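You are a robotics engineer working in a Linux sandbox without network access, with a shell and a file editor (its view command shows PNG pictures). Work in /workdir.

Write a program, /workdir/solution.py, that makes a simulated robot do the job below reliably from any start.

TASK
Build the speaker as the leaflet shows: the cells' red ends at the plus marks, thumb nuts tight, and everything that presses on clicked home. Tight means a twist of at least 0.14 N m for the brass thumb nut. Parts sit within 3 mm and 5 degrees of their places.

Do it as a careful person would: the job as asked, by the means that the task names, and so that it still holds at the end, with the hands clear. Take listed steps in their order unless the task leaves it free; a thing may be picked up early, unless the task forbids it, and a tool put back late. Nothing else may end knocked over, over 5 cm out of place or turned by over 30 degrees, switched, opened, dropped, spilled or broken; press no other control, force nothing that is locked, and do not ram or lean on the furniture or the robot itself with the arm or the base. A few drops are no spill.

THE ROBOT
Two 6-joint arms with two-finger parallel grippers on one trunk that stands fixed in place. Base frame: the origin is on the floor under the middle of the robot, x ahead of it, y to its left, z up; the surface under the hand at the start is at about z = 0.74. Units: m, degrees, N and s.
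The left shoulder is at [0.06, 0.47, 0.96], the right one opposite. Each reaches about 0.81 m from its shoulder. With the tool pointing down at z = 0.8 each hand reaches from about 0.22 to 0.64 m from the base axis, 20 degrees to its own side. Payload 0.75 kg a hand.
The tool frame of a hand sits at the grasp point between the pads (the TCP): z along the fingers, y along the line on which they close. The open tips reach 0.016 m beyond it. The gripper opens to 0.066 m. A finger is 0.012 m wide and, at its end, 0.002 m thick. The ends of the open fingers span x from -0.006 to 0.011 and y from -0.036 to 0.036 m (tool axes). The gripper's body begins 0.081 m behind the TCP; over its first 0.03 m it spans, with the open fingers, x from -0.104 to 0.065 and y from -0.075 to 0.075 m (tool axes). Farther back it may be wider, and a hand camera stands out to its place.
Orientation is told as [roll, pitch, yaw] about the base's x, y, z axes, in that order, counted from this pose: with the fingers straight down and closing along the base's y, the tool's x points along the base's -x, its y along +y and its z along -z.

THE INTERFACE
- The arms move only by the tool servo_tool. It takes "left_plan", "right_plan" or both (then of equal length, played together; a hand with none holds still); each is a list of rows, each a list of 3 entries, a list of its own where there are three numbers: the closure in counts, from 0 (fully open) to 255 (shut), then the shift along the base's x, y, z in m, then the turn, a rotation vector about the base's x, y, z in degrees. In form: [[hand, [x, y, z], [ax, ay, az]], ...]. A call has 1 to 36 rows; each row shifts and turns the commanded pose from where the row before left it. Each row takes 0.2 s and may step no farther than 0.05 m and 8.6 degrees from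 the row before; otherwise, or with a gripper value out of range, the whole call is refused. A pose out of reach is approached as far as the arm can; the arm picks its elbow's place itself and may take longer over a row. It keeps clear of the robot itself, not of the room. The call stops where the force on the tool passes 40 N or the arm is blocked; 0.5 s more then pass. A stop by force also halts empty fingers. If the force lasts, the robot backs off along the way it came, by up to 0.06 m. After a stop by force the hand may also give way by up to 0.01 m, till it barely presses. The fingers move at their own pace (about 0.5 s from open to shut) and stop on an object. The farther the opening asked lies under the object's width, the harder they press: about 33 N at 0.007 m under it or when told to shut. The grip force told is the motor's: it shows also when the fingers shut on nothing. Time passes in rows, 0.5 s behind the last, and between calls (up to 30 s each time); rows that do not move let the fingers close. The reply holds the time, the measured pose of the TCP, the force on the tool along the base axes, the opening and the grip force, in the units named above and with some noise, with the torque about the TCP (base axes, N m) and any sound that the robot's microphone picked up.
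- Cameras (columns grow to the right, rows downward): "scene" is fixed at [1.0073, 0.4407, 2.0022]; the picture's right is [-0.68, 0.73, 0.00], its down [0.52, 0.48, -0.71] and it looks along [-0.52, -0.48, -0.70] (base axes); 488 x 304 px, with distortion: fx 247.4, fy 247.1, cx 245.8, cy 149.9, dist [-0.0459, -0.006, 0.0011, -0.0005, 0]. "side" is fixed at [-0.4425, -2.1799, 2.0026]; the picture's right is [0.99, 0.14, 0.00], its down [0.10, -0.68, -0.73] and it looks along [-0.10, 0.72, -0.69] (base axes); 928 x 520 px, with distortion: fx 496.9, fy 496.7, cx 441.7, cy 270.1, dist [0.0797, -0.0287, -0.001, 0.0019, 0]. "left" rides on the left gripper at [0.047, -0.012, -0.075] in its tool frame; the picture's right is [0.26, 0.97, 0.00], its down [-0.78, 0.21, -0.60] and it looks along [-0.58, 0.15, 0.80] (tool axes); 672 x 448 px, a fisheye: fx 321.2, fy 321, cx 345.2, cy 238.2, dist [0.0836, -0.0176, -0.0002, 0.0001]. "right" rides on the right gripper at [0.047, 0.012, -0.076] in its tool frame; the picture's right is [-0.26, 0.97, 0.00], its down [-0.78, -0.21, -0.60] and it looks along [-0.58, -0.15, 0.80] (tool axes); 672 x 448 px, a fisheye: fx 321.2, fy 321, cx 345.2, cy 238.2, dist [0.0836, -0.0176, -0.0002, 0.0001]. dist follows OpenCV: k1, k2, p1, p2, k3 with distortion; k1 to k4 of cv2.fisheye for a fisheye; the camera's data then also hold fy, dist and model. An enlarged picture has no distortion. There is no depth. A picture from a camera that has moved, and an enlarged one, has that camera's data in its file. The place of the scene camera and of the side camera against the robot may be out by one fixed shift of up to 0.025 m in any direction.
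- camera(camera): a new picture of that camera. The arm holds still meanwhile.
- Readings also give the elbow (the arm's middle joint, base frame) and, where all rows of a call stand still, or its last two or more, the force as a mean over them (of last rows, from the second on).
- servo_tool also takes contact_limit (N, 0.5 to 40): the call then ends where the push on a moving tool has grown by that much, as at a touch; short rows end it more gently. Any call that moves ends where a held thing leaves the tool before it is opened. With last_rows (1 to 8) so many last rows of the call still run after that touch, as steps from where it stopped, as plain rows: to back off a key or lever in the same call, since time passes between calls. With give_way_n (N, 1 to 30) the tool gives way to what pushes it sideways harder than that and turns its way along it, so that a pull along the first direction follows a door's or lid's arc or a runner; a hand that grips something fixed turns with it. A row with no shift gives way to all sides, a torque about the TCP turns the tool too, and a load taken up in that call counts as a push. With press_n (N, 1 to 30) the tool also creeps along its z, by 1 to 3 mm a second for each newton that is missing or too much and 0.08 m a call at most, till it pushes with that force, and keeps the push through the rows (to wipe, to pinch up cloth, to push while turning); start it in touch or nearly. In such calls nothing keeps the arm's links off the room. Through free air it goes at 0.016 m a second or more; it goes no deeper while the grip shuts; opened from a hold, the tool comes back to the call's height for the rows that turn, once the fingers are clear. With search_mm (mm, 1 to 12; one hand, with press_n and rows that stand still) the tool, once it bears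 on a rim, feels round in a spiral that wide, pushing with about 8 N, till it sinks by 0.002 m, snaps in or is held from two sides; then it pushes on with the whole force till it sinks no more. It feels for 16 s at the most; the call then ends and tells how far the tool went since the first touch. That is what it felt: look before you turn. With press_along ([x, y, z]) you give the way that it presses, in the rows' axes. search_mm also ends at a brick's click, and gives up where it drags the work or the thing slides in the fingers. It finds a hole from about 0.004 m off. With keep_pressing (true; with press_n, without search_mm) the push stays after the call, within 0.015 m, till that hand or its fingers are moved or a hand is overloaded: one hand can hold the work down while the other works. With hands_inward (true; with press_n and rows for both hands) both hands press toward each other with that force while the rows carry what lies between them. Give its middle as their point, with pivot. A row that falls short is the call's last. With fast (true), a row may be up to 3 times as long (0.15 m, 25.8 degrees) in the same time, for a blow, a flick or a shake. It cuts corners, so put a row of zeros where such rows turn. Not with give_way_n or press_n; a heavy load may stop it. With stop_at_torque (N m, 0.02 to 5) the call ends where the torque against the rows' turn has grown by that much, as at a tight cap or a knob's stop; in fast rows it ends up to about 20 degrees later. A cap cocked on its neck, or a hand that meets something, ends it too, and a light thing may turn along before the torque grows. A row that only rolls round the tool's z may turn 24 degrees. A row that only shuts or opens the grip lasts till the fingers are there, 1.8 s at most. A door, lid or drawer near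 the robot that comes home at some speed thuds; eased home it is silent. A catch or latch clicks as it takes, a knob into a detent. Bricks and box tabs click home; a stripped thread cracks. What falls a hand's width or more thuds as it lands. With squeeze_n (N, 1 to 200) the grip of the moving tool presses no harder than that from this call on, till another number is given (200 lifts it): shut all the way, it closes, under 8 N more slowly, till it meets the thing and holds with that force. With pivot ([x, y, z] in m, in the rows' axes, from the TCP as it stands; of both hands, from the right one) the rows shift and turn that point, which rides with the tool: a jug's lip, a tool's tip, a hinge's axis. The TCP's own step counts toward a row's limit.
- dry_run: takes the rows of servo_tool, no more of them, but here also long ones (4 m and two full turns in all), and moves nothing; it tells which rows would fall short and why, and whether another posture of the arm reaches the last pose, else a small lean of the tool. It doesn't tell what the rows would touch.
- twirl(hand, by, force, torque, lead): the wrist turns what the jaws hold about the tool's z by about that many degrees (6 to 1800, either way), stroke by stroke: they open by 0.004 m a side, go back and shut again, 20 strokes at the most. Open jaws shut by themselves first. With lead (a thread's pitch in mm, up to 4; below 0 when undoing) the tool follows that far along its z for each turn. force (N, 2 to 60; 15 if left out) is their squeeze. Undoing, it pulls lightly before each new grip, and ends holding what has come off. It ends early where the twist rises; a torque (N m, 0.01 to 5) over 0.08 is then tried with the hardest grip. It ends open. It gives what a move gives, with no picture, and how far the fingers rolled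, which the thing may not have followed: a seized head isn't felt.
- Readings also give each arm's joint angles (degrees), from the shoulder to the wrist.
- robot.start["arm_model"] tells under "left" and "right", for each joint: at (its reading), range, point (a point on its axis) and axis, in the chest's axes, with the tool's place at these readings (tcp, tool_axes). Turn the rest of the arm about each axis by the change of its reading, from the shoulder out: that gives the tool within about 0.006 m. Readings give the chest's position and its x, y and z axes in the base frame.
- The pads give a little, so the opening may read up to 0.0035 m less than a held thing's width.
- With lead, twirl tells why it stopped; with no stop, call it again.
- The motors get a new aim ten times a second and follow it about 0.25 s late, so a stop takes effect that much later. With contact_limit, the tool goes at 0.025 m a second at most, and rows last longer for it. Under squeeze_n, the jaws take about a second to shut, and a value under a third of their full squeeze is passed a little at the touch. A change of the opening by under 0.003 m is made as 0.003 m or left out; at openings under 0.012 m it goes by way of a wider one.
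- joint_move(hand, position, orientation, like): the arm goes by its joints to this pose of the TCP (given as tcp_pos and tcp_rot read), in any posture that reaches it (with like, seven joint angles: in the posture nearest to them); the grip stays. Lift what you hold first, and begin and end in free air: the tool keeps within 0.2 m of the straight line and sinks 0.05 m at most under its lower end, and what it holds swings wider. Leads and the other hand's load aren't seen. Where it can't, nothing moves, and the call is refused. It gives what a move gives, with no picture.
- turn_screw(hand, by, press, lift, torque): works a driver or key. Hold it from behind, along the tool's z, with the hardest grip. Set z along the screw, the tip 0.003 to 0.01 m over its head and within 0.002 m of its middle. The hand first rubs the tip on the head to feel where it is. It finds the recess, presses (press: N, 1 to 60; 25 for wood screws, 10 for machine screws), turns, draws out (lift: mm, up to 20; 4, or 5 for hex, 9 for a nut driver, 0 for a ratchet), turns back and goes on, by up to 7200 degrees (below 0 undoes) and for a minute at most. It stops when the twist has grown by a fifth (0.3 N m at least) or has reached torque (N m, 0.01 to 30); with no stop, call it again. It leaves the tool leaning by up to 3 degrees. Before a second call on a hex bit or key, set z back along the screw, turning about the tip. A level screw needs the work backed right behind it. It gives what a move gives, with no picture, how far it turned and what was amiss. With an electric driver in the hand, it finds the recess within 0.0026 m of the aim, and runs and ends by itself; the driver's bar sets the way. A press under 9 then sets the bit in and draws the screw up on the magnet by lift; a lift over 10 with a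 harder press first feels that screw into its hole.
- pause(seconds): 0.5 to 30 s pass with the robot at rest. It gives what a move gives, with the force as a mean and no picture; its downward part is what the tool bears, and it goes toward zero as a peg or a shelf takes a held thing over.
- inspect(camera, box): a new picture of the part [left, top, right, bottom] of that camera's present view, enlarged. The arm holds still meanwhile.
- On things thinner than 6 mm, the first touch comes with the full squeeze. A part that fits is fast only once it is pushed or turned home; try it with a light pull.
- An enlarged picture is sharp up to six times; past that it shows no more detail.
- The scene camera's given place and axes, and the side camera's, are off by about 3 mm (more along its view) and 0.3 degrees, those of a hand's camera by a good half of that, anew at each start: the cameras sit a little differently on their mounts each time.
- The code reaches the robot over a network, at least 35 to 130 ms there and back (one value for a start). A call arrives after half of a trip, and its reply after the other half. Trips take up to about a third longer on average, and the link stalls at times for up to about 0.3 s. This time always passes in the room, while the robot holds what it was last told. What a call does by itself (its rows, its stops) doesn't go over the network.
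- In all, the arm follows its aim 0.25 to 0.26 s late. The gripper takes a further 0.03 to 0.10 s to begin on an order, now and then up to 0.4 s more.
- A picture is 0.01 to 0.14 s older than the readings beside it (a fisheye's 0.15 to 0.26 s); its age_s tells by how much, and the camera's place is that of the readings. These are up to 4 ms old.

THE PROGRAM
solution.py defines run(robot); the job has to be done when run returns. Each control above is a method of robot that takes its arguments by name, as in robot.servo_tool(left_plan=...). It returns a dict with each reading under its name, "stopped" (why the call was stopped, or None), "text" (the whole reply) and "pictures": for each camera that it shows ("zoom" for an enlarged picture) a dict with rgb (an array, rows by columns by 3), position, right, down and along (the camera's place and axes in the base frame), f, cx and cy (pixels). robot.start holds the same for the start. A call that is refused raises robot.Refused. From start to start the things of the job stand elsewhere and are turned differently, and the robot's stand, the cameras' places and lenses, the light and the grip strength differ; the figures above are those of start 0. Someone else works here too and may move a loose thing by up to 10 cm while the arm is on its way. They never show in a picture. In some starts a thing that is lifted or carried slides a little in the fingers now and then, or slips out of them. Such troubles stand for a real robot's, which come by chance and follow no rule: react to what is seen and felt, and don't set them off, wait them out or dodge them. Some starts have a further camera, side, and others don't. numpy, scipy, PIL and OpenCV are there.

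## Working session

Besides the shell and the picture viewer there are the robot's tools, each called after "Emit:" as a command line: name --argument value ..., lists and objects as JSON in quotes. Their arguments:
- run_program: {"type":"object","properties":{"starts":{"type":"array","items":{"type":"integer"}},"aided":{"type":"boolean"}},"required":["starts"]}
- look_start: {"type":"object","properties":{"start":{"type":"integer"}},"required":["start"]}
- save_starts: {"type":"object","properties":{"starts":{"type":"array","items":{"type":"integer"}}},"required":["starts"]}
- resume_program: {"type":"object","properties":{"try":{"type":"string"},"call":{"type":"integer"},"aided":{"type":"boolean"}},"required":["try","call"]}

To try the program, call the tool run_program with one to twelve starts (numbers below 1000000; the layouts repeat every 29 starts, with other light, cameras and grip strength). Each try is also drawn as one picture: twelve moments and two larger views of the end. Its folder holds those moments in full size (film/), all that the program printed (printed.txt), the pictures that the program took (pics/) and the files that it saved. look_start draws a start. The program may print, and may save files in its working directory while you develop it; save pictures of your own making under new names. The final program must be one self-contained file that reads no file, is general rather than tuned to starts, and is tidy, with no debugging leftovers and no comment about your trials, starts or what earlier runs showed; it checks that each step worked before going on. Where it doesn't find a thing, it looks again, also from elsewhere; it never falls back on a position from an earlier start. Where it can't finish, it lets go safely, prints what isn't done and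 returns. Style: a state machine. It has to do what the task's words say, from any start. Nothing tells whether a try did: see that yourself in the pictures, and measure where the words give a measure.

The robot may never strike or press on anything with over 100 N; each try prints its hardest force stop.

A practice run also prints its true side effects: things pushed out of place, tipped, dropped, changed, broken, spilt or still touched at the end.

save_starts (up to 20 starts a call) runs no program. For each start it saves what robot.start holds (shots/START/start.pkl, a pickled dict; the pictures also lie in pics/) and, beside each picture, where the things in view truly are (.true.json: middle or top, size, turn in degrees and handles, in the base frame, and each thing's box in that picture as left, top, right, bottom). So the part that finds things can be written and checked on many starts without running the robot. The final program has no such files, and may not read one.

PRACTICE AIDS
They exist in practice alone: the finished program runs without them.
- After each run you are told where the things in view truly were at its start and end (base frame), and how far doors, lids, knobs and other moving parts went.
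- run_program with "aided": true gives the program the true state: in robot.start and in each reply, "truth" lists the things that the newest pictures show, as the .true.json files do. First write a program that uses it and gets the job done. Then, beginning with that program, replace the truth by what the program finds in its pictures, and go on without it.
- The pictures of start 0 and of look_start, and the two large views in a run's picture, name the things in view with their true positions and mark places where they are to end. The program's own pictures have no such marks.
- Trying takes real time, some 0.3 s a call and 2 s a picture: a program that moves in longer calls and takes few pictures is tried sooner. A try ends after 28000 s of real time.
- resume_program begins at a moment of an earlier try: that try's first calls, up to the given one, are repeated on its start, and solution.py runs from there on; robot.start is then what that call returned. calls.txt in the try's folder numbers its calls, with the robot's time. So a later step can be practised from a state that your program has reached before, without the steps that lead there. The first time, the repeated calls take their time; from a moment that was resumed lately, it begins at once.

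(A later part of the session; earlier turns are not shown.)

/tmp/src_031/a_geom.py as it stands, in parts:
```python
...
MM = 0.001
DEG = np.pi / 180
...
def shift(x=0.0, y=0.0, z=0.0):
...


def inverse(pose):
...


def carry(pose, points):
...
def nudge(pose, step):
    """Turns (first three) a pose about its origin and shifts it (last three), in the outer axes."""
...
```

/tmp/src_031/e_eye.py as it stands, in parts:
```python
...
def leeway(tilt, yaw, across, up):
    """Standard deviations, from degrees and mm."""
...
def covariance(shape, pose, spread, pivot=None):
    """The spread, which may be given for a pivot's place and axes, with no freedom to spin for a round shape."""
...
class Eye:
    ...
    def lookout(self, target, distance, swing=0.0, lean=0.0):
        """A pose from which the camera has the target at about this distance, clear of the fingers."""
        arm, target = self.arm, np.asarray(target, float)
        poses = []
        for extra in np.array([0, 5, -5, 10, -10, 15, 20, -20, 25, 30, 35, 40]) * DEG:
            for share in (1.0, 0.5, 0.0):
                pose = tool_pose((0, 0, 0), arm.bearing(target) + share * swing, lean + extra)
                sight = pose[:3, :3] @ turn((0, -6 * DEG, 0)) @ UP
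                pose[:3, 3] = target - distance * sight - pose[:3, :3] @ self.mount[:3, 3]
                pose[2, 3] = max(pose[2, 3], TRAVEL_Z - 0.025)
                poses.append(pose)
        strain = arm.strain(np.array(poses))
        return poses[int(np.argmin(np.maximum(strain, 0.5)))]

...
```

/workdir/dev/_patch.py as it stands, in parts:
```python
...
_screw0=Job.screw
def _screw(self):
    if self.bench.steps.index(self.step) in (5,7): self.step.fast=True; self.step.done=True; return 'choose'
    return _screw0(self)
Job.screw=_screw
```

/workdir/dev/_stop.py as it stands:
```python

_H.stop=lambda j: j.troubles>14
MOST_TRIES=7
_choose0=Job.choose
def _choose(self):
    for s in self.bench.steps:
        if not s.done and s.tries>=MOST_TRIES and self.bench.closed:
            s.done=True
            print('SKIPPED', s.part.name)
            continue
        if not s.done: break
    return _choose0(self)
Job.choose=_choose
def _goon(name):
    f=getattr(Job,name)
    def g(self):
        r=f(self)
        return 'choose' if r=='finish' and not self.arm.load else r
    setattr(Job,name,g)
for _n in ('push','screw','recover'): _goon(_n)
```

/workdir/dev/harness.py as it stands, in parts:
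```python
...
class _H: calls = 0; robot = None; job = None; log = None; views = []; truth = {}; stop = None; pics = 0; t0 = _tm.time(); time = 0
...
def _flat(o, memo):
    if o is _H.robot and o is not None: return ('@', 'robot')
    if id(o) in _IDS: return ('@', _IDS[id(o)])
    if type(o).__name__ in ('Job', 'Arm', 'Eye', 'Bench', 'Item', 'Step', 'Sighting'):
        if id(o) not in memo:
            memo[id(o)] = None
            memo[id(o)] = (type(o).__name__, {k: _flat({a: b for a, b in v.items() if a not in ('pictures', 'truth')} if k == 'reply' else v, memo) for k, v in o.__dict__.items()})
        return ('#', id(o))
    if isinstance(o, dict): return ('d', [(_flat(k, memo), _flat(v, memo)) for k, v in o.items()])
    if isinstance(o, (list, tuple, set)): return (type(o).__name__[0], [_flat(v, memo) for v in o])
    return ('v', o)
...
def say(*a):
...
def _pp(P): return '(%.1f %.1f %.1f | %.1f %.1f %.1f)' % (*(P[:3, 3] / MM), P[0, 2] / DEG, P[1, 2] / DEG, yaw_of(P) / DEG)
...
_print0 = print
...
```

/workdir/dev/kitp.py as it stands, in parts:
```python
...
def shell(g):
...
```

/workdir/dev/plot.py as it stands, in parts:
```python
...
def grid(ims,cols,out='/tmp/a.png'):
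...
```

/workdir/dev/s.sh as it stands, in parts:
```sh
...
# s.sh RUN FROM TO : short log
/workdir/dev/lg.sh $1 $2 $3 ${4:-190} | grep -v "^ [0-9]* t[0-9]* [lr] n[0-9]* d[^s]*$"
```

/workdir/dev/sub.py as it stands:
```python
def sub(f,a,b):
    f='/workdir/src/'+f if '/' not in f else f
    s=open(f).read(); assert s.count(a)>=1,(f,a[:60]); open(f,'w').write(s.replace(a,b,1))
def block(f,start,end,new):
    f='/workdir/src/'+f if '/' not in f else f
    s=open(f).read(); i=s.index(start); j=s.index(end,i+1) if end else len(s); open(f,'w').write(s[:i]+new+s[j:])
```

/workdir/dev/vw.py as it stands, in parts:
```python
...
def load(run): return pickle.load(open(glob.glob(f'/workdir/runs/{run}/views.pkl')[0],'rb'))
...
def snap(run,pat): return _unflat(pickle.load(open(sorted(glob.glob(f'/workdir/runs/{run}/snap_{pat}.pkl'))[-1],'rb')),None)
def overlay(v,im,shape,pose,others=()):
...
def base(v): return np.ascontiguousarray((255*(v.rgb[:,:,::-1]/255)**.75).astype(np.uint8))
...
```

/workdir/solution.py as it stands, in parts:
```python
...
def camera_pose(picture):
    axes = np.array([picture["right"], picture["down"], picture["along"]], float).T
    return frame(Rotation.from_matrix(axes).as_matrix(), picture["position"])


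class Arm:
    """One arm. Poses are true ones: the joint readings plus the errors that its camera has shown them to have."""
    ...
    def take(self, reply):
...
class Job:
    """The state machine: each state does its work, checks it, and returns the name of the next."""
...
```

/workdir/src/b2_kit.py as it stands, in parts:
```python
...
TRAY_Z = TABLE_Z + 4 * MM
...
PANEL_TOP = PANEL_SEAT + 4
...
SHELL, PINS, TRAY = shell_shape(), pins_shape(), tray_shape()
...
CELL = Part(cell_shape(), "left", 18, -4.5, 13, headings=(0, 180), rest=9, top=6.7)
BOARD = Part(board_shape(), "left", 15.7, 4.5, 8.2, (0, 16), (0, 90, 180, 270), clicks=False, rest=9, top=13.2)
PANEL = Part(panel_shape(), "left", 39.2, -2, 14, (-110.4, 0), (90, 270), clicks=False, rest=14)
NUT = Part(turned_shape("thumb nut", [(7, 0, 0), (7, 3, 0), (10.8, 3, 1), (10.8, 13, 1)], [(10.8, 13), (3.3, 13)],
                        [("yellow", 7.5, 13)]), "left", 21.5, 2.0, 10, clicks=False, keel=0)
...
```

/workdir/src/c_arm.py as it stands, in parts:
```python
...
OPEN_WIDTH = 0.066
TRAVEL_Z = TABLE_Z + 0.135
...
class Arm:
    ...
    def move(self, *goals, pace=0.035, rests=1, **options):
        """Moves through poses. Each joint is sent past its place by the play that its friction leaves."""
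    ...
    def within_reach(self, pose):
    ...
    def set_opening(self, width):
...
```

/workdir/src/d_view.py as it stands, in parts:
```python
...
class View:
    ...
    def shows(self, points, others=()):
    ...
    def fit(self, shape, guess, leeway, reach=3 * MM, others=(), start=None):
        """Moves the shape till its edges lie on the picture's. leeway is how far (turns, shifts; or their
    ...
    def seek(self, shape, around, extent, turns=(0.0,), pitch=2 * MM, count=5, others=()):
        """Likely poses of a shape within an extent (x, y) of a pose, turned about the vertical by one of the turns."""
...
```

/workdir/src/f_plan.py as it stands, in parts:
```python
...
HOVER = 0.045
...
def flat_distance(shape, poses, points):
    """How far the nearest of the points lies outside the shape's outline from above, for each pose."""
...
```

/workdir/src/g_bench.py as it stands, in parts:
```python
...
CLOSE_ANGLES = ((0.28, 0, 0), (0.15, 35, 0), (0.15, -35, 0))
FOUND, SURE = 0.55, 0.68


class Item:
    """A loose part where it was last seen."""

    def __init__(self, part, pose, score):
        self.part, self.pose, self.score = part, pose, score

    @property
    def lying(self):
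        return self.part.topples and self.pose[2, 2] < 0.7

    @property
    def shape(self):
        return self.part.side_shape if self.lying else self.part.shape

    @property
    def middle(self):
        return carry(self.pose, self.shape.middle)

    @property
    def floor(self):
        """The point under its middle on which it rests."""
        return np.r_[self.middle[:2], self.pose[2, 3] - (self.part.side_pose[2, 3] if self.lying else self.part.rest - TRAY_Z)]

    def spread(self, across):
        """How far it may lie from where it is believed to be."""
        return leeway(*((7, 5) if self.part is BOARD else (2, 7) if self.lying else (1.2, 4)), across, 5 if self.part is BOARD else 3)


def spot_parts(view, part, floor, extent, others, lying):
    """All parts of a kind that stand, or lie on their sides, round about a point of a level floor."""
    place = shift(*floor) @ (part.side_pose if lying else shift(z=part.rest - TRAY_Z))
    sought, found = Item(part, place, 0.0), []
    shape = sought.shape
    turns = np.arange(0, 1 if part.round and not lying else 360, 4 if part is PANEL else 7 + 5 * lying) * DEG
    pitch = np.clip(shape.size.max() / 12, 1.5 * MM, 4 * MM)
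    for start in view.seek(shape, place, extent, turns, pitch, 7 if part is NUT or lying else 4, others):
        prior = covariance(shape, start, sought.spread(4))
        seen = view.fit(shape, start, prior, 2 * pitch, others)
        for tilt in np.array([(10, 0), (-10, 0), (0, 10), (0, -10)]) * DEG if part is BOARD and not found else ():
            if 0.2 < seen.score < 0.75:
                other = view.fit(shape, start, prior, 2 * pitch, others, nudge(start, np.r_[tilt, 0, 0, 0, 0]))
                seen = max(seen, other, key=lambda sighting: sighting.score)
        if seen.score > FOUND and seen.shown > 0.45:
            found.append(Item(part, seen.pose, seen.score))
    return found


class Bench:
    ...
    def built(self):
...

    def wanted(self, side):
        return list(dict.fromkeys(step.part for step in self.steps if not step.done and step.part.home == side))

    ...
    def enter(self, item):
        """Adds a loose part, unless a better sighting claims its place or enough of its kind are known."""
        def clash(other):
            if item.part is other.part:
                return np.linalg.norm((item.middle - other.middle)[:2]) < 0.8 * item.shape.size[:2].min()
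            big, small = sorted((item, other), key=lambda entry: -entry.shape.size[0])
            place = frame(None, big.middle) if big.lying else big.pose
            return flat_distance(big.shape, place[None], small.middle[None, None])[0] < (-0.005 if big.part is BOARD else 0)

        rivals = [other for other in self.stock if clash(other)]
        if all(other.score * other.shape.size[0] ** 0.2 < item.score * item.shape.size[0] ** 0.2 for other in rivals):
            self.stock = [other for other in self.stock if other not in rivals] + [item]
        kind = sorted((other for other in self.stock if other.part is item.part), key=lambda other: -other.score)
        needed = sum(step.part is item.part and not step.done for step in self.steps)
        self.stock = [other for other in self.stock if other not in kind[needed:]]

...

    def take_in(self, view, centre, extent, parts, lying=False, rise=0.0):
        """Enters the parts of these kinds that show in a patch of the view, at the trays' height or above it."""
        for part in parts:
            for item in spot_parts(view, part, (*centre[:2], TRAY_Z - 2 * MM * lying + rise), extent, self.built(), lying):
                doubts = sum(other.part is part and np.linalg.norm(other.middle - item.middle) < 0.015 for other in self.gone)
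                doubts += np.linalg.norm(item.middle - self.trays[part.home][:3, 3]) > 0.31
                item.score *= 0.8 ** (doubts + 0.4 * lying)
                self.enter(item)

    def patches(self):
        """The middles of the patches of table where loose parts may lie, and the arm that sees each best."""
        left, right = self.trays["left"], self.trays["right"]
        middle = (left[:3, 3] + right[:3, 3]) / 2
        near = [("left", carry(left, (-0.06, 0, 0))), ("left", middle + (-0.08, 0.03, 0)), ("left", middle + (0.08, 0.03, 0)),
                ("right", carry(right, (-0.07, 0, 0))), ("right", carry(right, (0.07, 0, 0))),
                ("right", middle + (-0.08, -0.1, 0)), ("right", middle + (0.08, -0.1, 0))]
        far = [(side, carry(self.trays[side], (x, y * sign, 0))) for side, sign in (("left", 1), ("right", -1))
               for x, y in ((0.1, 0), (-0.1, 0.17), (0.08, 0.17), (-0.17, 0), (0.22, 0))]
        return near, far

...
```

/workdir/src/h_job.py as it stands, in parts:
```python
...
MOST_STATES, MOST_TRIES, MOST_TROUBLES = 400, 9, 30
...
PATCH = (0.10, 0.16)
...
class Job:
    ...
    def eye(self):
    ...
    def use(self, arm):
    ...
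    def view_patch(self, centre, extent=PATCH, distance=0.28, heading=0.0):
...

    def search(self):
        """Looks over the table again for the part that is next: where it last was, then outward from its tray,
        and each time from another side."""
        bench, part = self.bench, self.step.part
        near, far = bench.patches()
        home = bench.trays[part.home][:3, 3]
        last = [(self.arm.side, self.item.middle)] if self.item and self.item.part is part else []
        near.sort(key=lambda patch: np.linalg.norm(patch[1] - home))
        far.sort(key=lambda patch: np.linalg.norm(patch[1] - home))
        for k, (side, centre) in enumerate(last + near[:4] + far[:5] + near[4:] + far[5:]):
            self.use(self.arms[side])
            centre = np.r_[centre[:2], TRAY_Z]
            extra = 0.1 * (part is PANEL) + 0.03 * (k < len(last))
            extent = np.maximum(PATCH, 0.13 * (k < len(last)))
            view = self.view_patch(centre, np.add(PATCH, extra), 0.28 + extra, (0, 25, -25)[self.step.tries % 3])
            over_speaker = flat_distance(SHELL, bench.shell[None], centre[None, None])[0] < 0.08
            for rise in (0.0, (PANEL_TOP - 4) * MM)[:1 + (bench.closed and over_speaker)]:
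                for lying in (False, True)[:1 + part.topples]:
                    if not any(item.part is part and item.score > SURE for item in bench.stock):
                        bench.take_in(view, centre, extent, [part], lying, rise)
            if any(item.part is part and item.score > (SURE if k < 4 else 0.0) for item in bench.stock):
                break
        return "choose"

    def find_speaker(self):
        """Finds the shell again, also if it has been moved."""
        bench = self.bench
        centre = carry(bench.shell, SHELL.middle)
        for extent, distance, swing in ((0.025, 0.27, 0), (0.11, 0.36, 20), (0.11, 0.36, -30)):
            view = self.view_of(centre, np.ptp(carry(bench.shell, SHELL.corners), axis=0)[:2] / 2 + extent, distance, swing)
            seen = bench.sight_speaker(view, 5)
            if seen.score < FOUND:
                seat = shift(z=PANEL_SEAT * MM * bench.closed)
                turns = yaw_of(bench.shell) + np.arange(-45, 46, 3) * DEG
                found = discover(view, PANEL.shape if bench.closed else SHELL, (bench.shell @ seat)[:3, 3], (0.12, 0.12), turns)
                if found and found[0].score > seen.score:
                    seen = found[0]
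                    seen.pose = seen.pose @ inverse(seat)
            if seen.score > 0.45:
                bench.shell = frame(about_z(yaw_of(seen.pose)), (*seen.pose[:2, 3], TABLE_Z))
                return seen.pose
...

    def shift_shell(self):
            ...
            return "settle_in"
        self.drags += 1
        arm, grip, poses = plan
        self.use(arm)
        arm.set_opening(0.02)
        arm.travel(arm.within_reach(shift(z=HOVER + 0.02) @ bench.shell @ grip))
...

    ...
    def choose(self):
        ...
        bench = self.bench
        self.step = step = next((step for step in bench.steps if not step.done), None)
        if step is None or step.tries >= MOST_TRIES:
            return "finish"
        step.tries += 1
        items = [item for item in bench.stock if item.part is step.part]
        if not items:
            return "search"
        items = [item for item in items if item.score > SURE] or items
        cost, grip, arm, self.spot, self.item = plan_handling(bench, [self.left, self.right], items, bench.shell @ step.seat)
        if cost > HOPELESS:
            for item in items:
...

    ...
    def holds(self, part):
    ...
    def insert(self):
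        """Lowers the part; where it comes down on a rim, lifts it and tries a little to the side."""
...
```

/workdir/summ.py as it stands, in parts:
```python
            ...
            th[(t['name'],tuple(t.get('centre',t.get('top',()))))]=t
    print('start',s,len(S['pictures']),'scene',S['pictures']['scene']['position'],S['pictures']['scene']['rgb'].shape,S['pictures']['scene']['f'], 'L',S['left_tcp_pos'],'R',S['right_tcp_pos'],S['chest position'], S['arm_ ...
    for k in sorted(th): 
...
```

```bash
cd /workdir && cp -r src /tmp/src_032 && cat > /tmp/e1.py <<'E'
import sys; sys.path.insert(0,'/workdir/dev')
from sub import sub, block
B='/workdir/src/g_bench.py'; J='/workdir/src/h_job.py'; EY='/workdir/src/e_eye.py'
sub(B,'''    """A loose part where it was last seen."""

    def __init__(self, part, pose, score):
        self.part, self.pose, self.score = part, pose, score
''','''    """A loose part where it was last seen, and the step that it is kept for, if any."""

    def __init__(self, part, pose, score):
        self.part, self.pose, self.score = part, pose, score
        self.step = None
''')
sub(B,'''        prior = covariance(shape, start, sought.spread(4))
        seen = view.fit(shape, start, prior, 2 * pitch, others)
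        for tilt in np.array([(10, 0), (-10, 0), (0, 10), (0, -10)]) * DEG if part is BOARD and not found else ():
            if 0.2 < seen.score < 0.75:
                other = view.fit(shape, start, prior, 2 * pitch, others, nudge(start, np.r_[tilt, 0, 0, 0, 0]))
                seen = max(seen, other, key=lambda sighting: sighting.score)
        if seen.score > FOUND and seen.shown > 0.45:
''','''        prior = covariance(shape, start, leeway(7, 5, 4, 8) if flat else sought.spread(4))
        seen = view.fit(shape, start, prior, 2 * pitch, others)
        for step in TILTED_STARTS if flat and not found else ():
            if 0.2 < seen.score < 0.75:
                other = view.fit(shape, start, prior, 2 * pitch, others, nudge(start, step))
                seen = max(seen, other, key=lambda sighting: sighting.score)
        if seen.score > FOUND and seen.shown > 0.45 and view.shows(carry(seen.pose, shape.middle)[None], others)[0]:
''')
sub(B,'''    shape = sought.shape
''','''    shape, flat = sought.shape, part in (BOARD, PANEL)
''')
sub(B,'''FOUND, SURE = 0.55, 0.68
''','''FOUND, SURE = 0.55, 0.68
TILTED_STARTS = np.vstack([leeway(10, 0, 0, 9) * sign * np.eye(6)[k] for k in (0, 1, 5) for sign in (1, -1)])
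''')
sub(B,'''    def wanted(self, side):''','''    def fit_for(self, step):
        return [item for item in self.stock if item.part is step.part and item.step in (None, step)]

    def assign_cells(self):
        """Each cell has its own holder: the one that it points along as it lies in the tray."""
        def way(item):
            return item.pose[:3, 0] @ self.trays["left"][:3, 1]

        cells = sorted((item for item in self.stock if item.part is CELL), key=way)
        if not any(item.step for item in cells):
            for item, step in zip(cells, self.steps[len(cells) == 1 and way(cells[0]) > 0:]):
                item.step = step

    def wanted(self, side):''')
sub(B,'''            self.stock = [other for other in self.stock if other not in rivals] + [item]
''','''            item.step = next((other.step for other in rivals if other.part is item.part), None)
            self.stock = [other for other in self.stock if other not in rivals] + [item]
''')
block(B,'    def take_in(','    def patches(','''    def take_in(self, view, centre, extent, parts, lying=False, on_speaker=False):
        """Enters the parts of these kinds that show in a patch of the view: beside the speaker, or in and on it."""
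        for part in parts:
            rise = ((PANEL_TOP - 4) * MM if self.closed else RISES_IN_SHELL[part]) if on_speaker else 0.0
            for item in spot_parts(view, part, (*centre[:2], TRAY_Z - 2 * MM * lying + rise), extent, self.built(), lying):
                doubts = sum(other.part is part and np.linalg.norm(other.middle - item.middle) < 0.015 for other in self.gone)
                doubts += np.linalg.norm(item.middle - self.trays[part.home][:3, 3]) > 0.31 and not on_speaker
                item.score *= 0.8 ** (doubts + 0.4 * lying)
                if self.over_speaker(item.middle) == on_speaker and not self.built_in(item):
                    self.enter(item)

    def over_speaker(self, point, margin=0.0):
        return flat_distance(SHELL, self.shell[None], point[None, None])[0] < margin

    def built_in(self, item):
        """Whether what seems to be a loose part is one that has been fitted already."""
        return any(flat_distance(shape, pose[None], item.middle[None, None])[0] < 0
                   for shape, pose in self.built() if shape is item.part.shape or shape.round_about == 2)

''')
sub(B,'''FOUND, SURE = 0.55, 0.68
''','''FOUND, SURE = 0.55, 0.68
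RISES_IN_SHELL = {CELL: 6 * MM, BOARD: 16 * MM, PANEL: 34 * MM}
''')
sub(EY,'''        return poses[int(np.argmin(np.maximum(strain, 0.5)))]''','''        return arm.within_reach(poses[int(np.argmin(np.maximum(strain, 0.5)))])''')
block(J,'    def search(self):','    def find_speaker(','''    def search(self):
        """Looks over the table again for the part that is next: where it last was, then outward from its tray,
        and each time from another side."""
        bench, step, part = self.bench, self.step, self.step.part
        home = bench.trays[part.home][:3, 3]
        near, far = (sorted(patches, key=lambda patch: np.linalg.norm(patch[1] - home)) for patches in bench.patches())
        last = [("left" if self.item.middle[1] > 0 else "right", self.item.middle)] if self.item else []
        for k, (side, centre) in enumerate(last + near[:4] + far[:5] + near[4:] + far[5:]):
            self.use(self.arms[side])
            centre = np.r_[centre[:2], TRAY_Z]
            extra = 0.1 * (part is PANEL) + 0.03 * (k < len(last))
            extent = np.maximum(PATCH, 0.13 * (k < len(last)))
            view = self.view_patch(centre, np.add(PATCH, extra), 0.28 + extra, (0, 25, -25)[step.tries % 3])
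            for lying in (False, True)[:1 + part.topples]:
                if not any(item.score > SURE for item in bench.fit_for(step)):
                    for on_speaker in (False, True)[:1 + bench.over_speaker(centre, 0.1)]:
                        bench.take_in(view, centre, extent, [part], lying, on_speaker)
            if any(item.score > (SURE if k < 4 else 0.0) for item in bench.fit_for(step)):
                break
        return "choose"

''')
sub(J,'''        self.step = step = next((step for step in bench.steps if not step.done), None)
        if step is None or step.tries >= MOST_TRIES:
            return "finish"
        step.tries += 1
        items = [item for item in bench.stock if item.part is step.part]
''','''        step = next((step for step in bench.steps if not step.done), None)
        if step is not self.step:
            self.step, self.item = step, None
        if step is None or step.tries >= MOST_TRIES:
            return "finish"
        step.tries += 1
        if step is bench.steps[0]:
            bench.assign_cells()
        items = bench.fit_for(step)
''')
sub(J,'''        self.drags += 1
        arm, grip, poses = plan
''','''        arm, grip, poses = plan
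        self.drags += 1 if len(poses) > 4 else 3
''')
E
python3 /tmp/e1.py && grep -n "def block" -A8 dev/sub.py | head -20; grep -n "no hand can take" -A4 src/h_job.py
```

```text
4:def block(f,start,end,new):
5-    f='/workdir/src/'+f if '/' not in f else f
6-    s=open(f).read(); i=s.index(start); j=s.index(end,i+1) if end else len(s); open(f,'w').write(s[:i]+new+s[j:])
290:            raise Trouble(f"no hand can take the {step.part.name} to its place")
291-        self.item.pose = best_spin(arm, step.part, self.item.pose, grip, bench.loose(self.item) + bench.built(), jaw_width(step.part))[1]
292-        arm.grip = grip
293-        self.use(arm)
294-        return "pick"
```

```bash
cd /workdir && cat > /tmp/e2.py <<'E'
import sys; sys.path.insert(0,'/workdir/dev')
from sub import sub, block
J='/workdir/src/h_job.py'
block(J,'    def recover(self):','        if bench.table_edge is None:','''    def back_off(self):
        arm = self.arm
        return arm.move(arm.within_reach(shift(z=np.clip(TRAVEL_Z - arm.pose[2, 3], 0, HOVER)) @ arm.pose), pace=0.015)

    def recover(self):
        """Gets the hand clear, leaving behind a part that is caught, finds the speaker again and goes on from there."""
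        arm, bench = self.arm, self.bench
        lost = arm.load and not (self.holds(arm.load) and self.back_off())
        if lost:
            self.item.pose, arm.load = arm.pose @ inverse(arm.grip), None
        if not arm.load:
            arm.set_opening(min(max(arm.opening + 0.006 * (arm.closure == 255), 0.012), OPEN_WIDTH))
            self.back_off()
''')
E
python3 /tmp/e2.py; cat > /tmp/t6.py <<'E'
import sys,time; sys.path.insert(0,'/workdir/dev')
from vw import *
def test(run,sn,idx,centre=None,on=(False,True)):
    j=snap(run,sn); b=j.bench; V=load(run); part=j.step.part
    for i in b.stock: i.step=None
    for k in idx:
        v=view(V[k]); cam=V[k]['camera']
        ray=cam[:3,:3]@np.r_[(v.size/2-v.centre)/v.focal,1]; c=cam[:3,3]+ray*(TRAY_Z-cam[2,3])/ray[2]
        if centre is not None: c=np.r_[centre,TRAY_Z]
        b.stock=[i for i in b.stock if i.part is not part]
        t=time.time()
        for lying in (False,True)[:1+part.topples]:
            for o in on: b.take_in(v,c,(0.13,0.16),[part],lying,o)
        _print0(run,k,np.round(c,3),'%.1fs'%(time.time()-t),[(round(float(i.score),2),_pp(i.pose)) for i in b.stock if i.part is part])
test('032_start46','0193_search',[52,53,54,55])
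test('032_start52','0612_search',[97,99,101,105,107,109])
test('032_start37','0463_search',[81])
test('032_start29','0672_search',[111])
test('032_start44','0630_search',[i for i,v in enumerate(load('032_start44')) if v['state']=='search'])
E
timeout 500 python3 /tmp/t6.py
```

```text
032_start46 52 [ 0.31 -0.04  0.74] 1.9s []
032_start46 53 [0.44 0.25 0.74] 1.7s []
032_start46 54 [ 0.42 -0.01  0.74] 2.1s []
032_start46 55 [ 0.57 -0.02  0.74] 0.9s []
032_start52 97 [ 0.23 -0.09  0.74] 5.8s [(0.51, '(233.0 -118.6 798.7 | 7.4 56.8 -97.4)')]
032_start52 99 [ 0.27 -0.1   0.74] 6.4s []
032_start52 101 [ 0.35 -0.13  0.74] 5.0s []
032_start52 105 [ 0.31 -0.11  0.74] 5.4s []
032_start52 107 [ 0.37 -0.12  0.74] 4.8s []
032_start52 109 [ 0.48 -0.11  0.74] 2.4s []
032_start37 81 [0.49 0.1  0.74] 5.3s []
032_start29 111 [ 0.31 -0.15  0.74] 5.7s []
032_start44 100 [ 0.25 -0.1   0.74] 5.9s []
032_start44 102 [ 0.25 -0.01  0.74] 1.0s []
```

```bash
cd /workdir && cat > /tmp/t7.py <<'E'
import sys,time; sys.path.insert(0,'/workdir/dev')
from vw import *
run='032_start46'; j=snap(run,'0193_search'); b=j.bench; V=load(run); part=BOARD
_print0([t for t in V[52]['truth'] if 'board' in t['name']])
ims=[]
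for k in (52,51,49):
    v=view(V[k]); im=base(v)
    for rise in (10,16,22):
        place=shift(.31,-.04,TRAY_Z+rise*MM+9*MM)
        starts=v.seek(part.shape,place,(.13,.16),np.arange(0,360,7)*DEG,4*MM,4,b.built())
        for st in starts[:2]:
            prior=covariance(part.shape,st,leeway(7,5,4,8)); s=v.fit(part.shape,st,prior,8*MM,b.built())
            _print0(k,rise,_pp(st),'->',_pp(s.pose),'%.2f a%.2f sh%.2f t%.2f'%(s.score,s.agreement,s.shown,s.tone), v.shows(carry(s.pose,part.shape.middle)[None],b.built()))
            if rise==16 and st is starts[0]: overlay(v,im,part.shape,s.pose,b.built())
    ims.append(im)
grid(ims[:2],2)
E
timeout 500 python3 /tmp/t7.py
```

```text
[{'name': 'amplifier board', 'centre': [0.321, -0.063, 0.786], 'size': [0.096, 0.06, 0.027], 'yaw': -83.0, 'tilt': 10, 'foot_top_z': [0.764, 0.807]}]
52 10 (368.0 48.0 763.0 | 0.0 0.0 91.0) -> (368.1 48.0 759.0 | 2.0 1.9 89.2) 0.10 a0.35 sh1.34 t0.00 [ True]
52 10 (368.0 -140.0 763.0 | 0.0 0.0 91.0) -> (366.4 -139.1 759.6 | 2.3 -0.7 92.3) 0.20 a0.37 sh1.43 t0.25 [ True]
52 16 (364.0 -136.0 769.0 | 0.0 0.0 91.0) -> (363.2 -136.1 766.1 | 2.3 -2.8 92.0) 0.19 a0.35 sh1.50 t0.25 [ True]
52 16 (364.0 44.0 769.0 | 0.0 0.0 91.0) -> (363.1 44.0 767.6 | 1.7 0.4 90.0) 0.10 a0.34 sh1.68 t0.00 [ True]
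52 22 (360.0 -132.0 775.0 | 0.0 0.0 91.0) -> (360.6 -131.8 774.2 | -0.2 -3.2 91.1) 0.17 a0.32 sh1.71 t0.22 [ True]
52 22 (344.0 60.0 775.0 | 0.0 0.0 0.0) -> (342.2 60.8 773.0 | 1.4 4.2 -0.2) 0.09 a0.29 sh1.67 t0.00 [ True]
51 10 (364.0 44.0 763.0 | 0.0 0.0 91.0) -> (363.9 44.5 759.0 | -1.2 1.3 89.0) 0.10 a0.34 sh1.63 t0.00 [ True]
51 10 (300.0 -144.0 763.0 | 0.0 0.0 91.0) -> (298.4 -144.0 759.4 | -1.5 -1.5 90.4) 0.10 a0.34 sh1.71 t0.00 [ True]
51 16 (344.0 60.0 769.0 | 0.0 0.0 0.0) -> (343.9 61.4 763.9 | -1.8 2.8 -1.2) 0.06 a0.21 sh1.65 t0.00 [ True]
51 16 (300.0 -140.0 769.0 | 0.0 0.0 91.0) -> (299.2 -139.1 767.5 | -1.1 -3.8 90.1) 0.09 a0.30 sh1.71 t0.00 [ True]
51 22 (360.0 40.0 775.0 | 0.0 0.0 91.0) -> (359.5 40.3 770.6 | -1.0 -2.1 90.2) 0.09 a0.29 sh1.87 t0.00 [ True]
51 22 (360.0 -60.0 775.0 | 0.0 0.0 -94.0) -> (359.5 -60.0 774.3 | 0.7 -2.2 -96.1) 0.10 a0.33 sh1.89 t0.00 [ True]
49 10 (368.0 52.0 763.0 | 0.0 0.0 91.0) -> (366.4 51.7 762.1 | -1.1 -3.5 92.4) 0.08 a0.27 sh1.47 t0.00 [ True]
49 10 (368.0 -144.0 763.0 | 0.0 0.0 91.0) -> (366.7 -144.4 758.7 | 0.3 2.4 89.3) 0.16 a0.27 sh1.22 t0.29 [ True]
49 16 (344.0 -156.0 769.0 | 0.0 0.0 0.0) -> (341.7 -154.7 768.9 | 0.1 0.7 -0.8) 0.08 a0.27 sh1.49 t0.00 [ True]
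49 16 (364.0 48.0 769.0 | 0.0 0.0 91.0) -> (363.2 49.3 766.5 | 1.0 -2.7 92.4) 0.08 a0.28 sh1.55 t0.00 [ True]
49 22 (340.0 -152.0 775.0 | 0.0 0.0 -3.0) -> (340.4 -151.3 770.8 | -1.0 1.5 -4.4) 0.07 a0.23 sh1.55 t0.00 [ True]
49 22 (360.0 44.0 775.0 | 0.0 0.0 91.0) -> (360.0 45.3 774.1 | 1.3 -1.4 91.0) 0.07 a0.22 sh1.69 t0.00 [ True]
```

View /tmp/a.png

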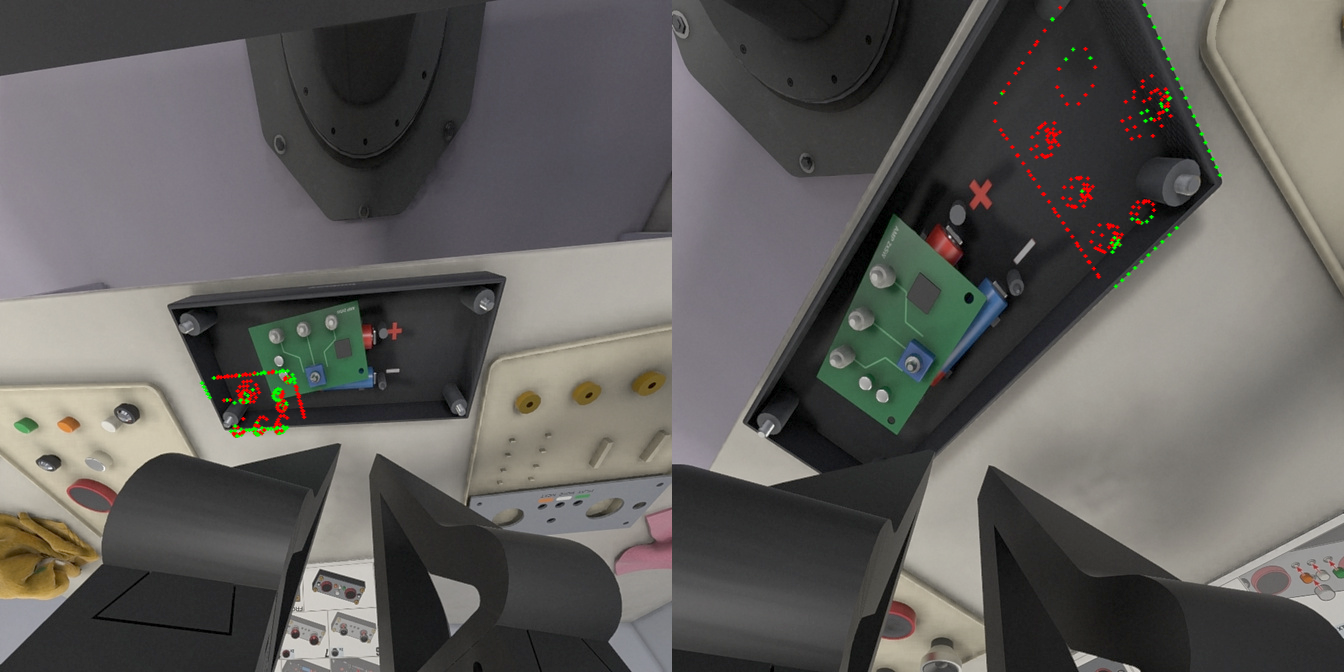

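```bash
cd /workdir && cat > /tmp/e3.py <<'E'
import sys; sys.path.insert(0,'/workdir/dev')
from sub import sub, block
B='/workdir/src/g_bench.py'
sub(B,'''    for start in view.seek(shape, place, extent, turns, pitch, 7 if part is NUT or lying else 4, others):
''','''    taller = [thing for thing in others if floor[2] < TRAY_Z + 5 * MM or thing[0].round_about == 2]
    for start in view.seek(shape, place, extent, turns, pitch, 7 if part is NUT or lying else 4, taller):
''')
sub(B,'''                if self.over_speaker(item.middle) == on_speaker and not self.built_in(item):''','''                if item.score > 0.5 and self.over_speaker(item.middle) == on_speaker and not self.built_in(item):''')
E
python3 /tmp/e3.py; timeout 500 python3 /tmp/t6.py
```

```text
032_start46 52 [ 0.31 -0.04  0.74] 1.5s [(0.87, '(319.1 -66.6 773.4 | -9.0 2.7 -82.9)')]
032_start46 53 [0.44 0.25 0.74] 1.7s []
032_start46 54 [ 0.42 -0.01  0.74] 1.5s [(0.91, '(319.4 -67.1 772.6 | -9.4 3.5 -83.1)')]
032_start46 55 [ 0.57 -0.02  0.74] 1.0s []
032_start52 97 [ 0.23 -0.09  0.74] 4.4s []
032_start52 99 [ 0.27 -0.1   0.74] 4.6s []
032_start52 101 [ 0.35 -0.13  0.74] 3.9s [(0.59, '(241.4 -102.9 799.0 | -6.4 -56.9 83.6)')]
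032_start52 105 [ 0.31 -0.11  0.74] 3.6s [(1.0, '(236.9 -90.5 787.2 | 0.6 -0.2 -0.0)')]
032_start52 107 [ 0.37 -0.12  0.74] 2.9s []
032_start52 109 [ 0.48 -0.11  0.74] 2.4s []
032_start37 81 [0.49 0.1  0.74] 4.2s []
032_start29 111 [ 0.31 -0.15  0.74] 3.5s []
032_start44 100 [ 0.25 -0.1   0.74] 4.5s [(0.59, '(235.6 -117.4 798.3 | 57.2 -3.0 177.0)')]
032_start44 102 [ 0.25 -0.01  0.74] 1.0s [(0.57, '(249.0 -109.1 789.2 | -0.1 -0.0 0.0)')]
```

```bash
cd /workdir && cat > /tmp/e4.py <<'E'
import sys; sys.path.insert(0,'/workdir/dev')
from sub import sub, block
B='/workdir/src/g_bench.py'; J='/workdir/src/h_job.py'
sub(B,'''item.middle[None, None])[0] < 0
                   for shape''','''item.middle[None, None])[0] < 0.4 * item.shape.size.min()
                   for shape''')
sub(J,'''(SURE if k < 4 else 0.0)''','''(SURE if k < 7 else 0.0)''')
E
python3 /tmp/e4.py; cat build.sh; cat dev/guard.py; ls shots | tr '\n' ' '
```

```text
#!/bin/bash
# build.sh LIMIT_S dev-files...   (LIMIT_S=0: final build, no guard)
cd /workdir; L=$1; shift
cat src/*.py "$@" > solution.py
if [ "$L" != 0 ]; then sed "s/LIMIT_S/$L/" dev/guard.py >> solution.py; fi
grep -n "while " solution.py; python3 -m py_compile solution.py && wc -l solution.py


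import faulthandler as _fh, sys as _sys
_run_inner = run
def run(robot):
    _fh.dump_traceback_later(LIMIT_S, exit=True, file=_sys.__stderr__)
    try: _run_inner(robot)
    finally: _fh.cancel_dump_traceback_later()
0 1 10 11 12 13 14 15 16 17 18 19 2 20 21 22 23 24 25 26 27 28 3 4 5 6 7 8 9 
```

Emit:
save_starts --starts '[34,37,42,44,46,52,59,62,68,77]'

```text
shots/34: start.pkl, pics/000_scene.true.json, pics/000_right.true.json, pics/000_left.true.json, pics/000_side.true.json
shots/37: start.pkl, pics/000_scene.true.json, pics/000_right.true.json, pics/000_left.true.json, pics/000_side.true.json
shots/42: start.pkl, pics/000_scene.true.json, pics/000_right.true.json, pics/000_left.true.json, pics/000_side.true.json
shots/44: start.pkl, pics/000_scene.true.json, pics/000_right.true.json, pics/000_left.true.json, pics/000_side.true.json
shots/46: start.pkl, pics/000_scene.true.json, pics/000_right.true.json, pics/000_left.true.json, pics/000_side.true.json
shots/52: start.pkl, pics/000_scene.true.json, pics/000_right.true.json, pics/000_left.true.json, pics/000_side.true.json
shots/59: start.pkl, pics/000_scene.true.json, pics/000_right.true.json, pics/000_left.true.json, pics/000_side.true.json
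shots/62: start.pkl, pics/000_scene.true.json, pics/000_right.true.json, pics/000_left.true.json, pics/000_side.true.json
shots/68: start.pkl, pics/000_scene.true.json, pics/000_right.true.json, pics/000_left.true.json, pics/000_side.true.json
shots/77: start.pkl, pics/000_scene.true.json, pics/000_right.true.json, pics/000_left.true.json, pics/000_side.true.json
```

```bash
cd /workdir && cat > dev/mkinject.py <<'E'
# mkinject.py "{start: {step: fraction}}" [noscrew]  -> dev/_inject.py : test of the recovery by opening the fingers on the way
import sys,pickle,numpy as np
plan=eval(sys.argv[1]); rows=[]
for s,p in plan.items():
    st=pickle.load(open(f'/workdir/shots/{s}/start.pkl','rb'))
    rows.append((s,[round(float(x),4) for x in (*st['left_tcp_pos'],*st['right_tcp_pos'],*st['pictures']['scene']['position'])],p))
open('/workdir/dev/_inject.py','w').write('''
_DROPS=%r
_H.slip=None; _H.drops=None; _H.searches={}
_place1=Job.place
def _place(self):
    if _H.drops is None:
        st=self.robot.start; key=np.r_[st['left_tcp_pos'],st['right_tcp_pos'],st['pictures']['scene']['position']]
        d,s,p=min((np.abs(key-k).max(),s,p) for s,k,p in _DROPS); _H.drops=dict(p) if d<0.003 else {}; say('DROPS',s,d,_H.drops)
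    _H.slip=_H.drops.pop(self.bench.steps.index(self.step),None)
    return _place1(self)
Job.place=_place
_send1=Arm.send
def _send(self,steps,rests,**o):
    if _H.slip is not None and len(steps)>2 and self.load:
        n=max(1,min(int(len(steps)*_H.slip),len(steps)-2,32)); _H.slip=None
        wide=int(np.clip(255*(1-(self.load.width+0.006)/OPEN_WIDTH),0,255))
        rows=[[255 if k<n else wide,s[3:].tolist(),(s[:3]/DEG).tolist()] for k,s in enumerate(list(steps[:n+2])+[np.zeros(6)])]
        self.take(self.robot.servo_tool(**{self.side+'_plan':rows})); _send1(self,[],3)
        self.reply['stopped']='TEST DROP'; return False
    return _send1(self,steps,rests,**o)
Arm.send=_send
_search1=Job.search
def _search(self):
    k=self.bench.steps.index(self.step); n=_H.searches[k]=_H.searches.get(k,0)+1
    if n>3: self.step.tries=99; return 'choose'
    return _search1(self)
Job.search=_search
'''%rows+('''
def _screw(self):
    self.step.fast=True; return 'check'
Job.screw=_screw
''' if len(sys.argv)>2 else ''))
E
python3 dev/mkinject.py "{6:{14:.5},16:{10:.8},46:{4:.9,12:.5},34:{3:.2,8:.5,15:.5},42:{2:.5,5:.5,9:.9},37:{0:.3,13:.9,14:.2},44:{1:.95,11:.3,16:.9},52:{3:.6,4:.2,8:.15},59:{0:.7,6:.6,17:.2},62:{3:.95,12:.15},68:{2:.15,8:.7,14:.9},77:{1:.5,7:.3,10:.5}}" noscrew && head -c 900 dev/_inject.py && ./build.sh 3100 dev/harness.py dev/_stop.py dev/_inject.py && python3 -m pyflakes solution.py 2>/dev/null | head
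```

```text
_DROPS=[(6, [0.3483, 0.0519, 1.0076, 0.3185, -0.2704, 1.0702, 0.5327, 0.4891, 2.2124], {14: 0.5}), (16, [0.3515, -0.0071, 0.9584, 0.3462, -0.3834, 1.0347, 0.8891, -1.5271, 1.9937], {10: 0.8}), (46, [0.2878, 0.0127, 1.0481, 0.3072, -0.3436, 1.0621, 0.8075, -2.0195, 1.5385], {4: 0.9, 12: 0.5}), (34, [0.3514, 0.0039, 0.9588, 0.3659, -0.3955, 1.0897, 0.8766, -1.5971, 2.0337], {3: 0.2, 8: 0.5, 15: 0.5}), (42, [0.2864, -0.019, 0.9907, 0.3778, -0.4396, 1.0876, -0.1054, -0.0124, 1.4969], {2: 0.5, 5: 0.5, 9: 0.9}), (37, [0.3403, 0.0933, 0.999, 0.362, -0.2082, 1.0309, 0.9701, 0.3959, 1.9441], {0: 0.3, 13: 0.9, 14: 0.2}), (44, [0.3401, 0.0929, 1.0375, 0.4323, -0.3105, 1.0008, -0.0426, -2.4536, 1.9835], {1: 0.95, 11: 0.3, 16: 0.9}), (52, [0.3502, 0.0371, 0.9931, 0.3323, -0.322, 1.0674, 0.8662, -0.3729, 2.3159], {3: 0.6, 4: 0.2, 8: 0.15}), (59, [0.2866, 0.0303, 1.0533, 0.3519, -0.2677, 1.0229, 0.9442200 solution.py
```

```bash
cd /workdir && python3 - <<'E'
import sys; sys.path.insert(0,'/workdir/dev')
from sub import sub
sub('g_bench.py','self.steps[len(cells) == 1 and way(cells[0]) > 0:]','self.steps[int(len(cells) == 1 and way(cells[0]) > 0):]')
E
./build.sh 3100 dev/harness.py dev/_stop.py dev/_inject.py && cat > /tmp/t8.py <<'E'
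import sys,time; sys.path.insert(0,'/workdir/dev')
from vw import *
for run,sn in (('032_start34','0100_choose'),('032_start42','*_settle_in')):
    j=snap(run,sn); b=j.bench
    for i in b.stock: i.step=None
    b.assign_cells(); _print0([(_pp(i.pose),b.steps.index(i.step)) for i in b.stock if i.part is CELL],[_pp(i.pose) for i in b.fit_for(b.steps[0])])
    b.stock=[i for i in b.stock if i.step is not b.steps[0]]
    for i in b.stock: i.step=None
    b.assign_cells(); _print0([(_pp(i.pose),b.steps.index(i.step)) for i in b.stock if i.part is CELL])
E
timeout 100 python3 /tmp/t8.py
```

```text
2200 solution.py
[('(435.8 88.3 753.0 | -0.0 -0.2 -95.6)', 0), ('(484.8 86.2 752.6 | 0.0 0.2 84.9)', 1)] ['(435.8 88.3 753.0 | -0.0 -0.2 -95.6)']
[('(484.8 86.2 752.6 | 0.0 0.2 84.9)', 1)]
[('(516.3 147.2 754.3 | 0.0 0.2 81.6)', 1), ('(467.9 153.5 753.8 | 0.0 0.1 -101.5)', 0)] ['(467.9 153.5 753.8 | 0.0 0.1 -101.5)']
[('(516.3 147.2 754.3 | 0.0 0.2 81.6)', 1)]
```

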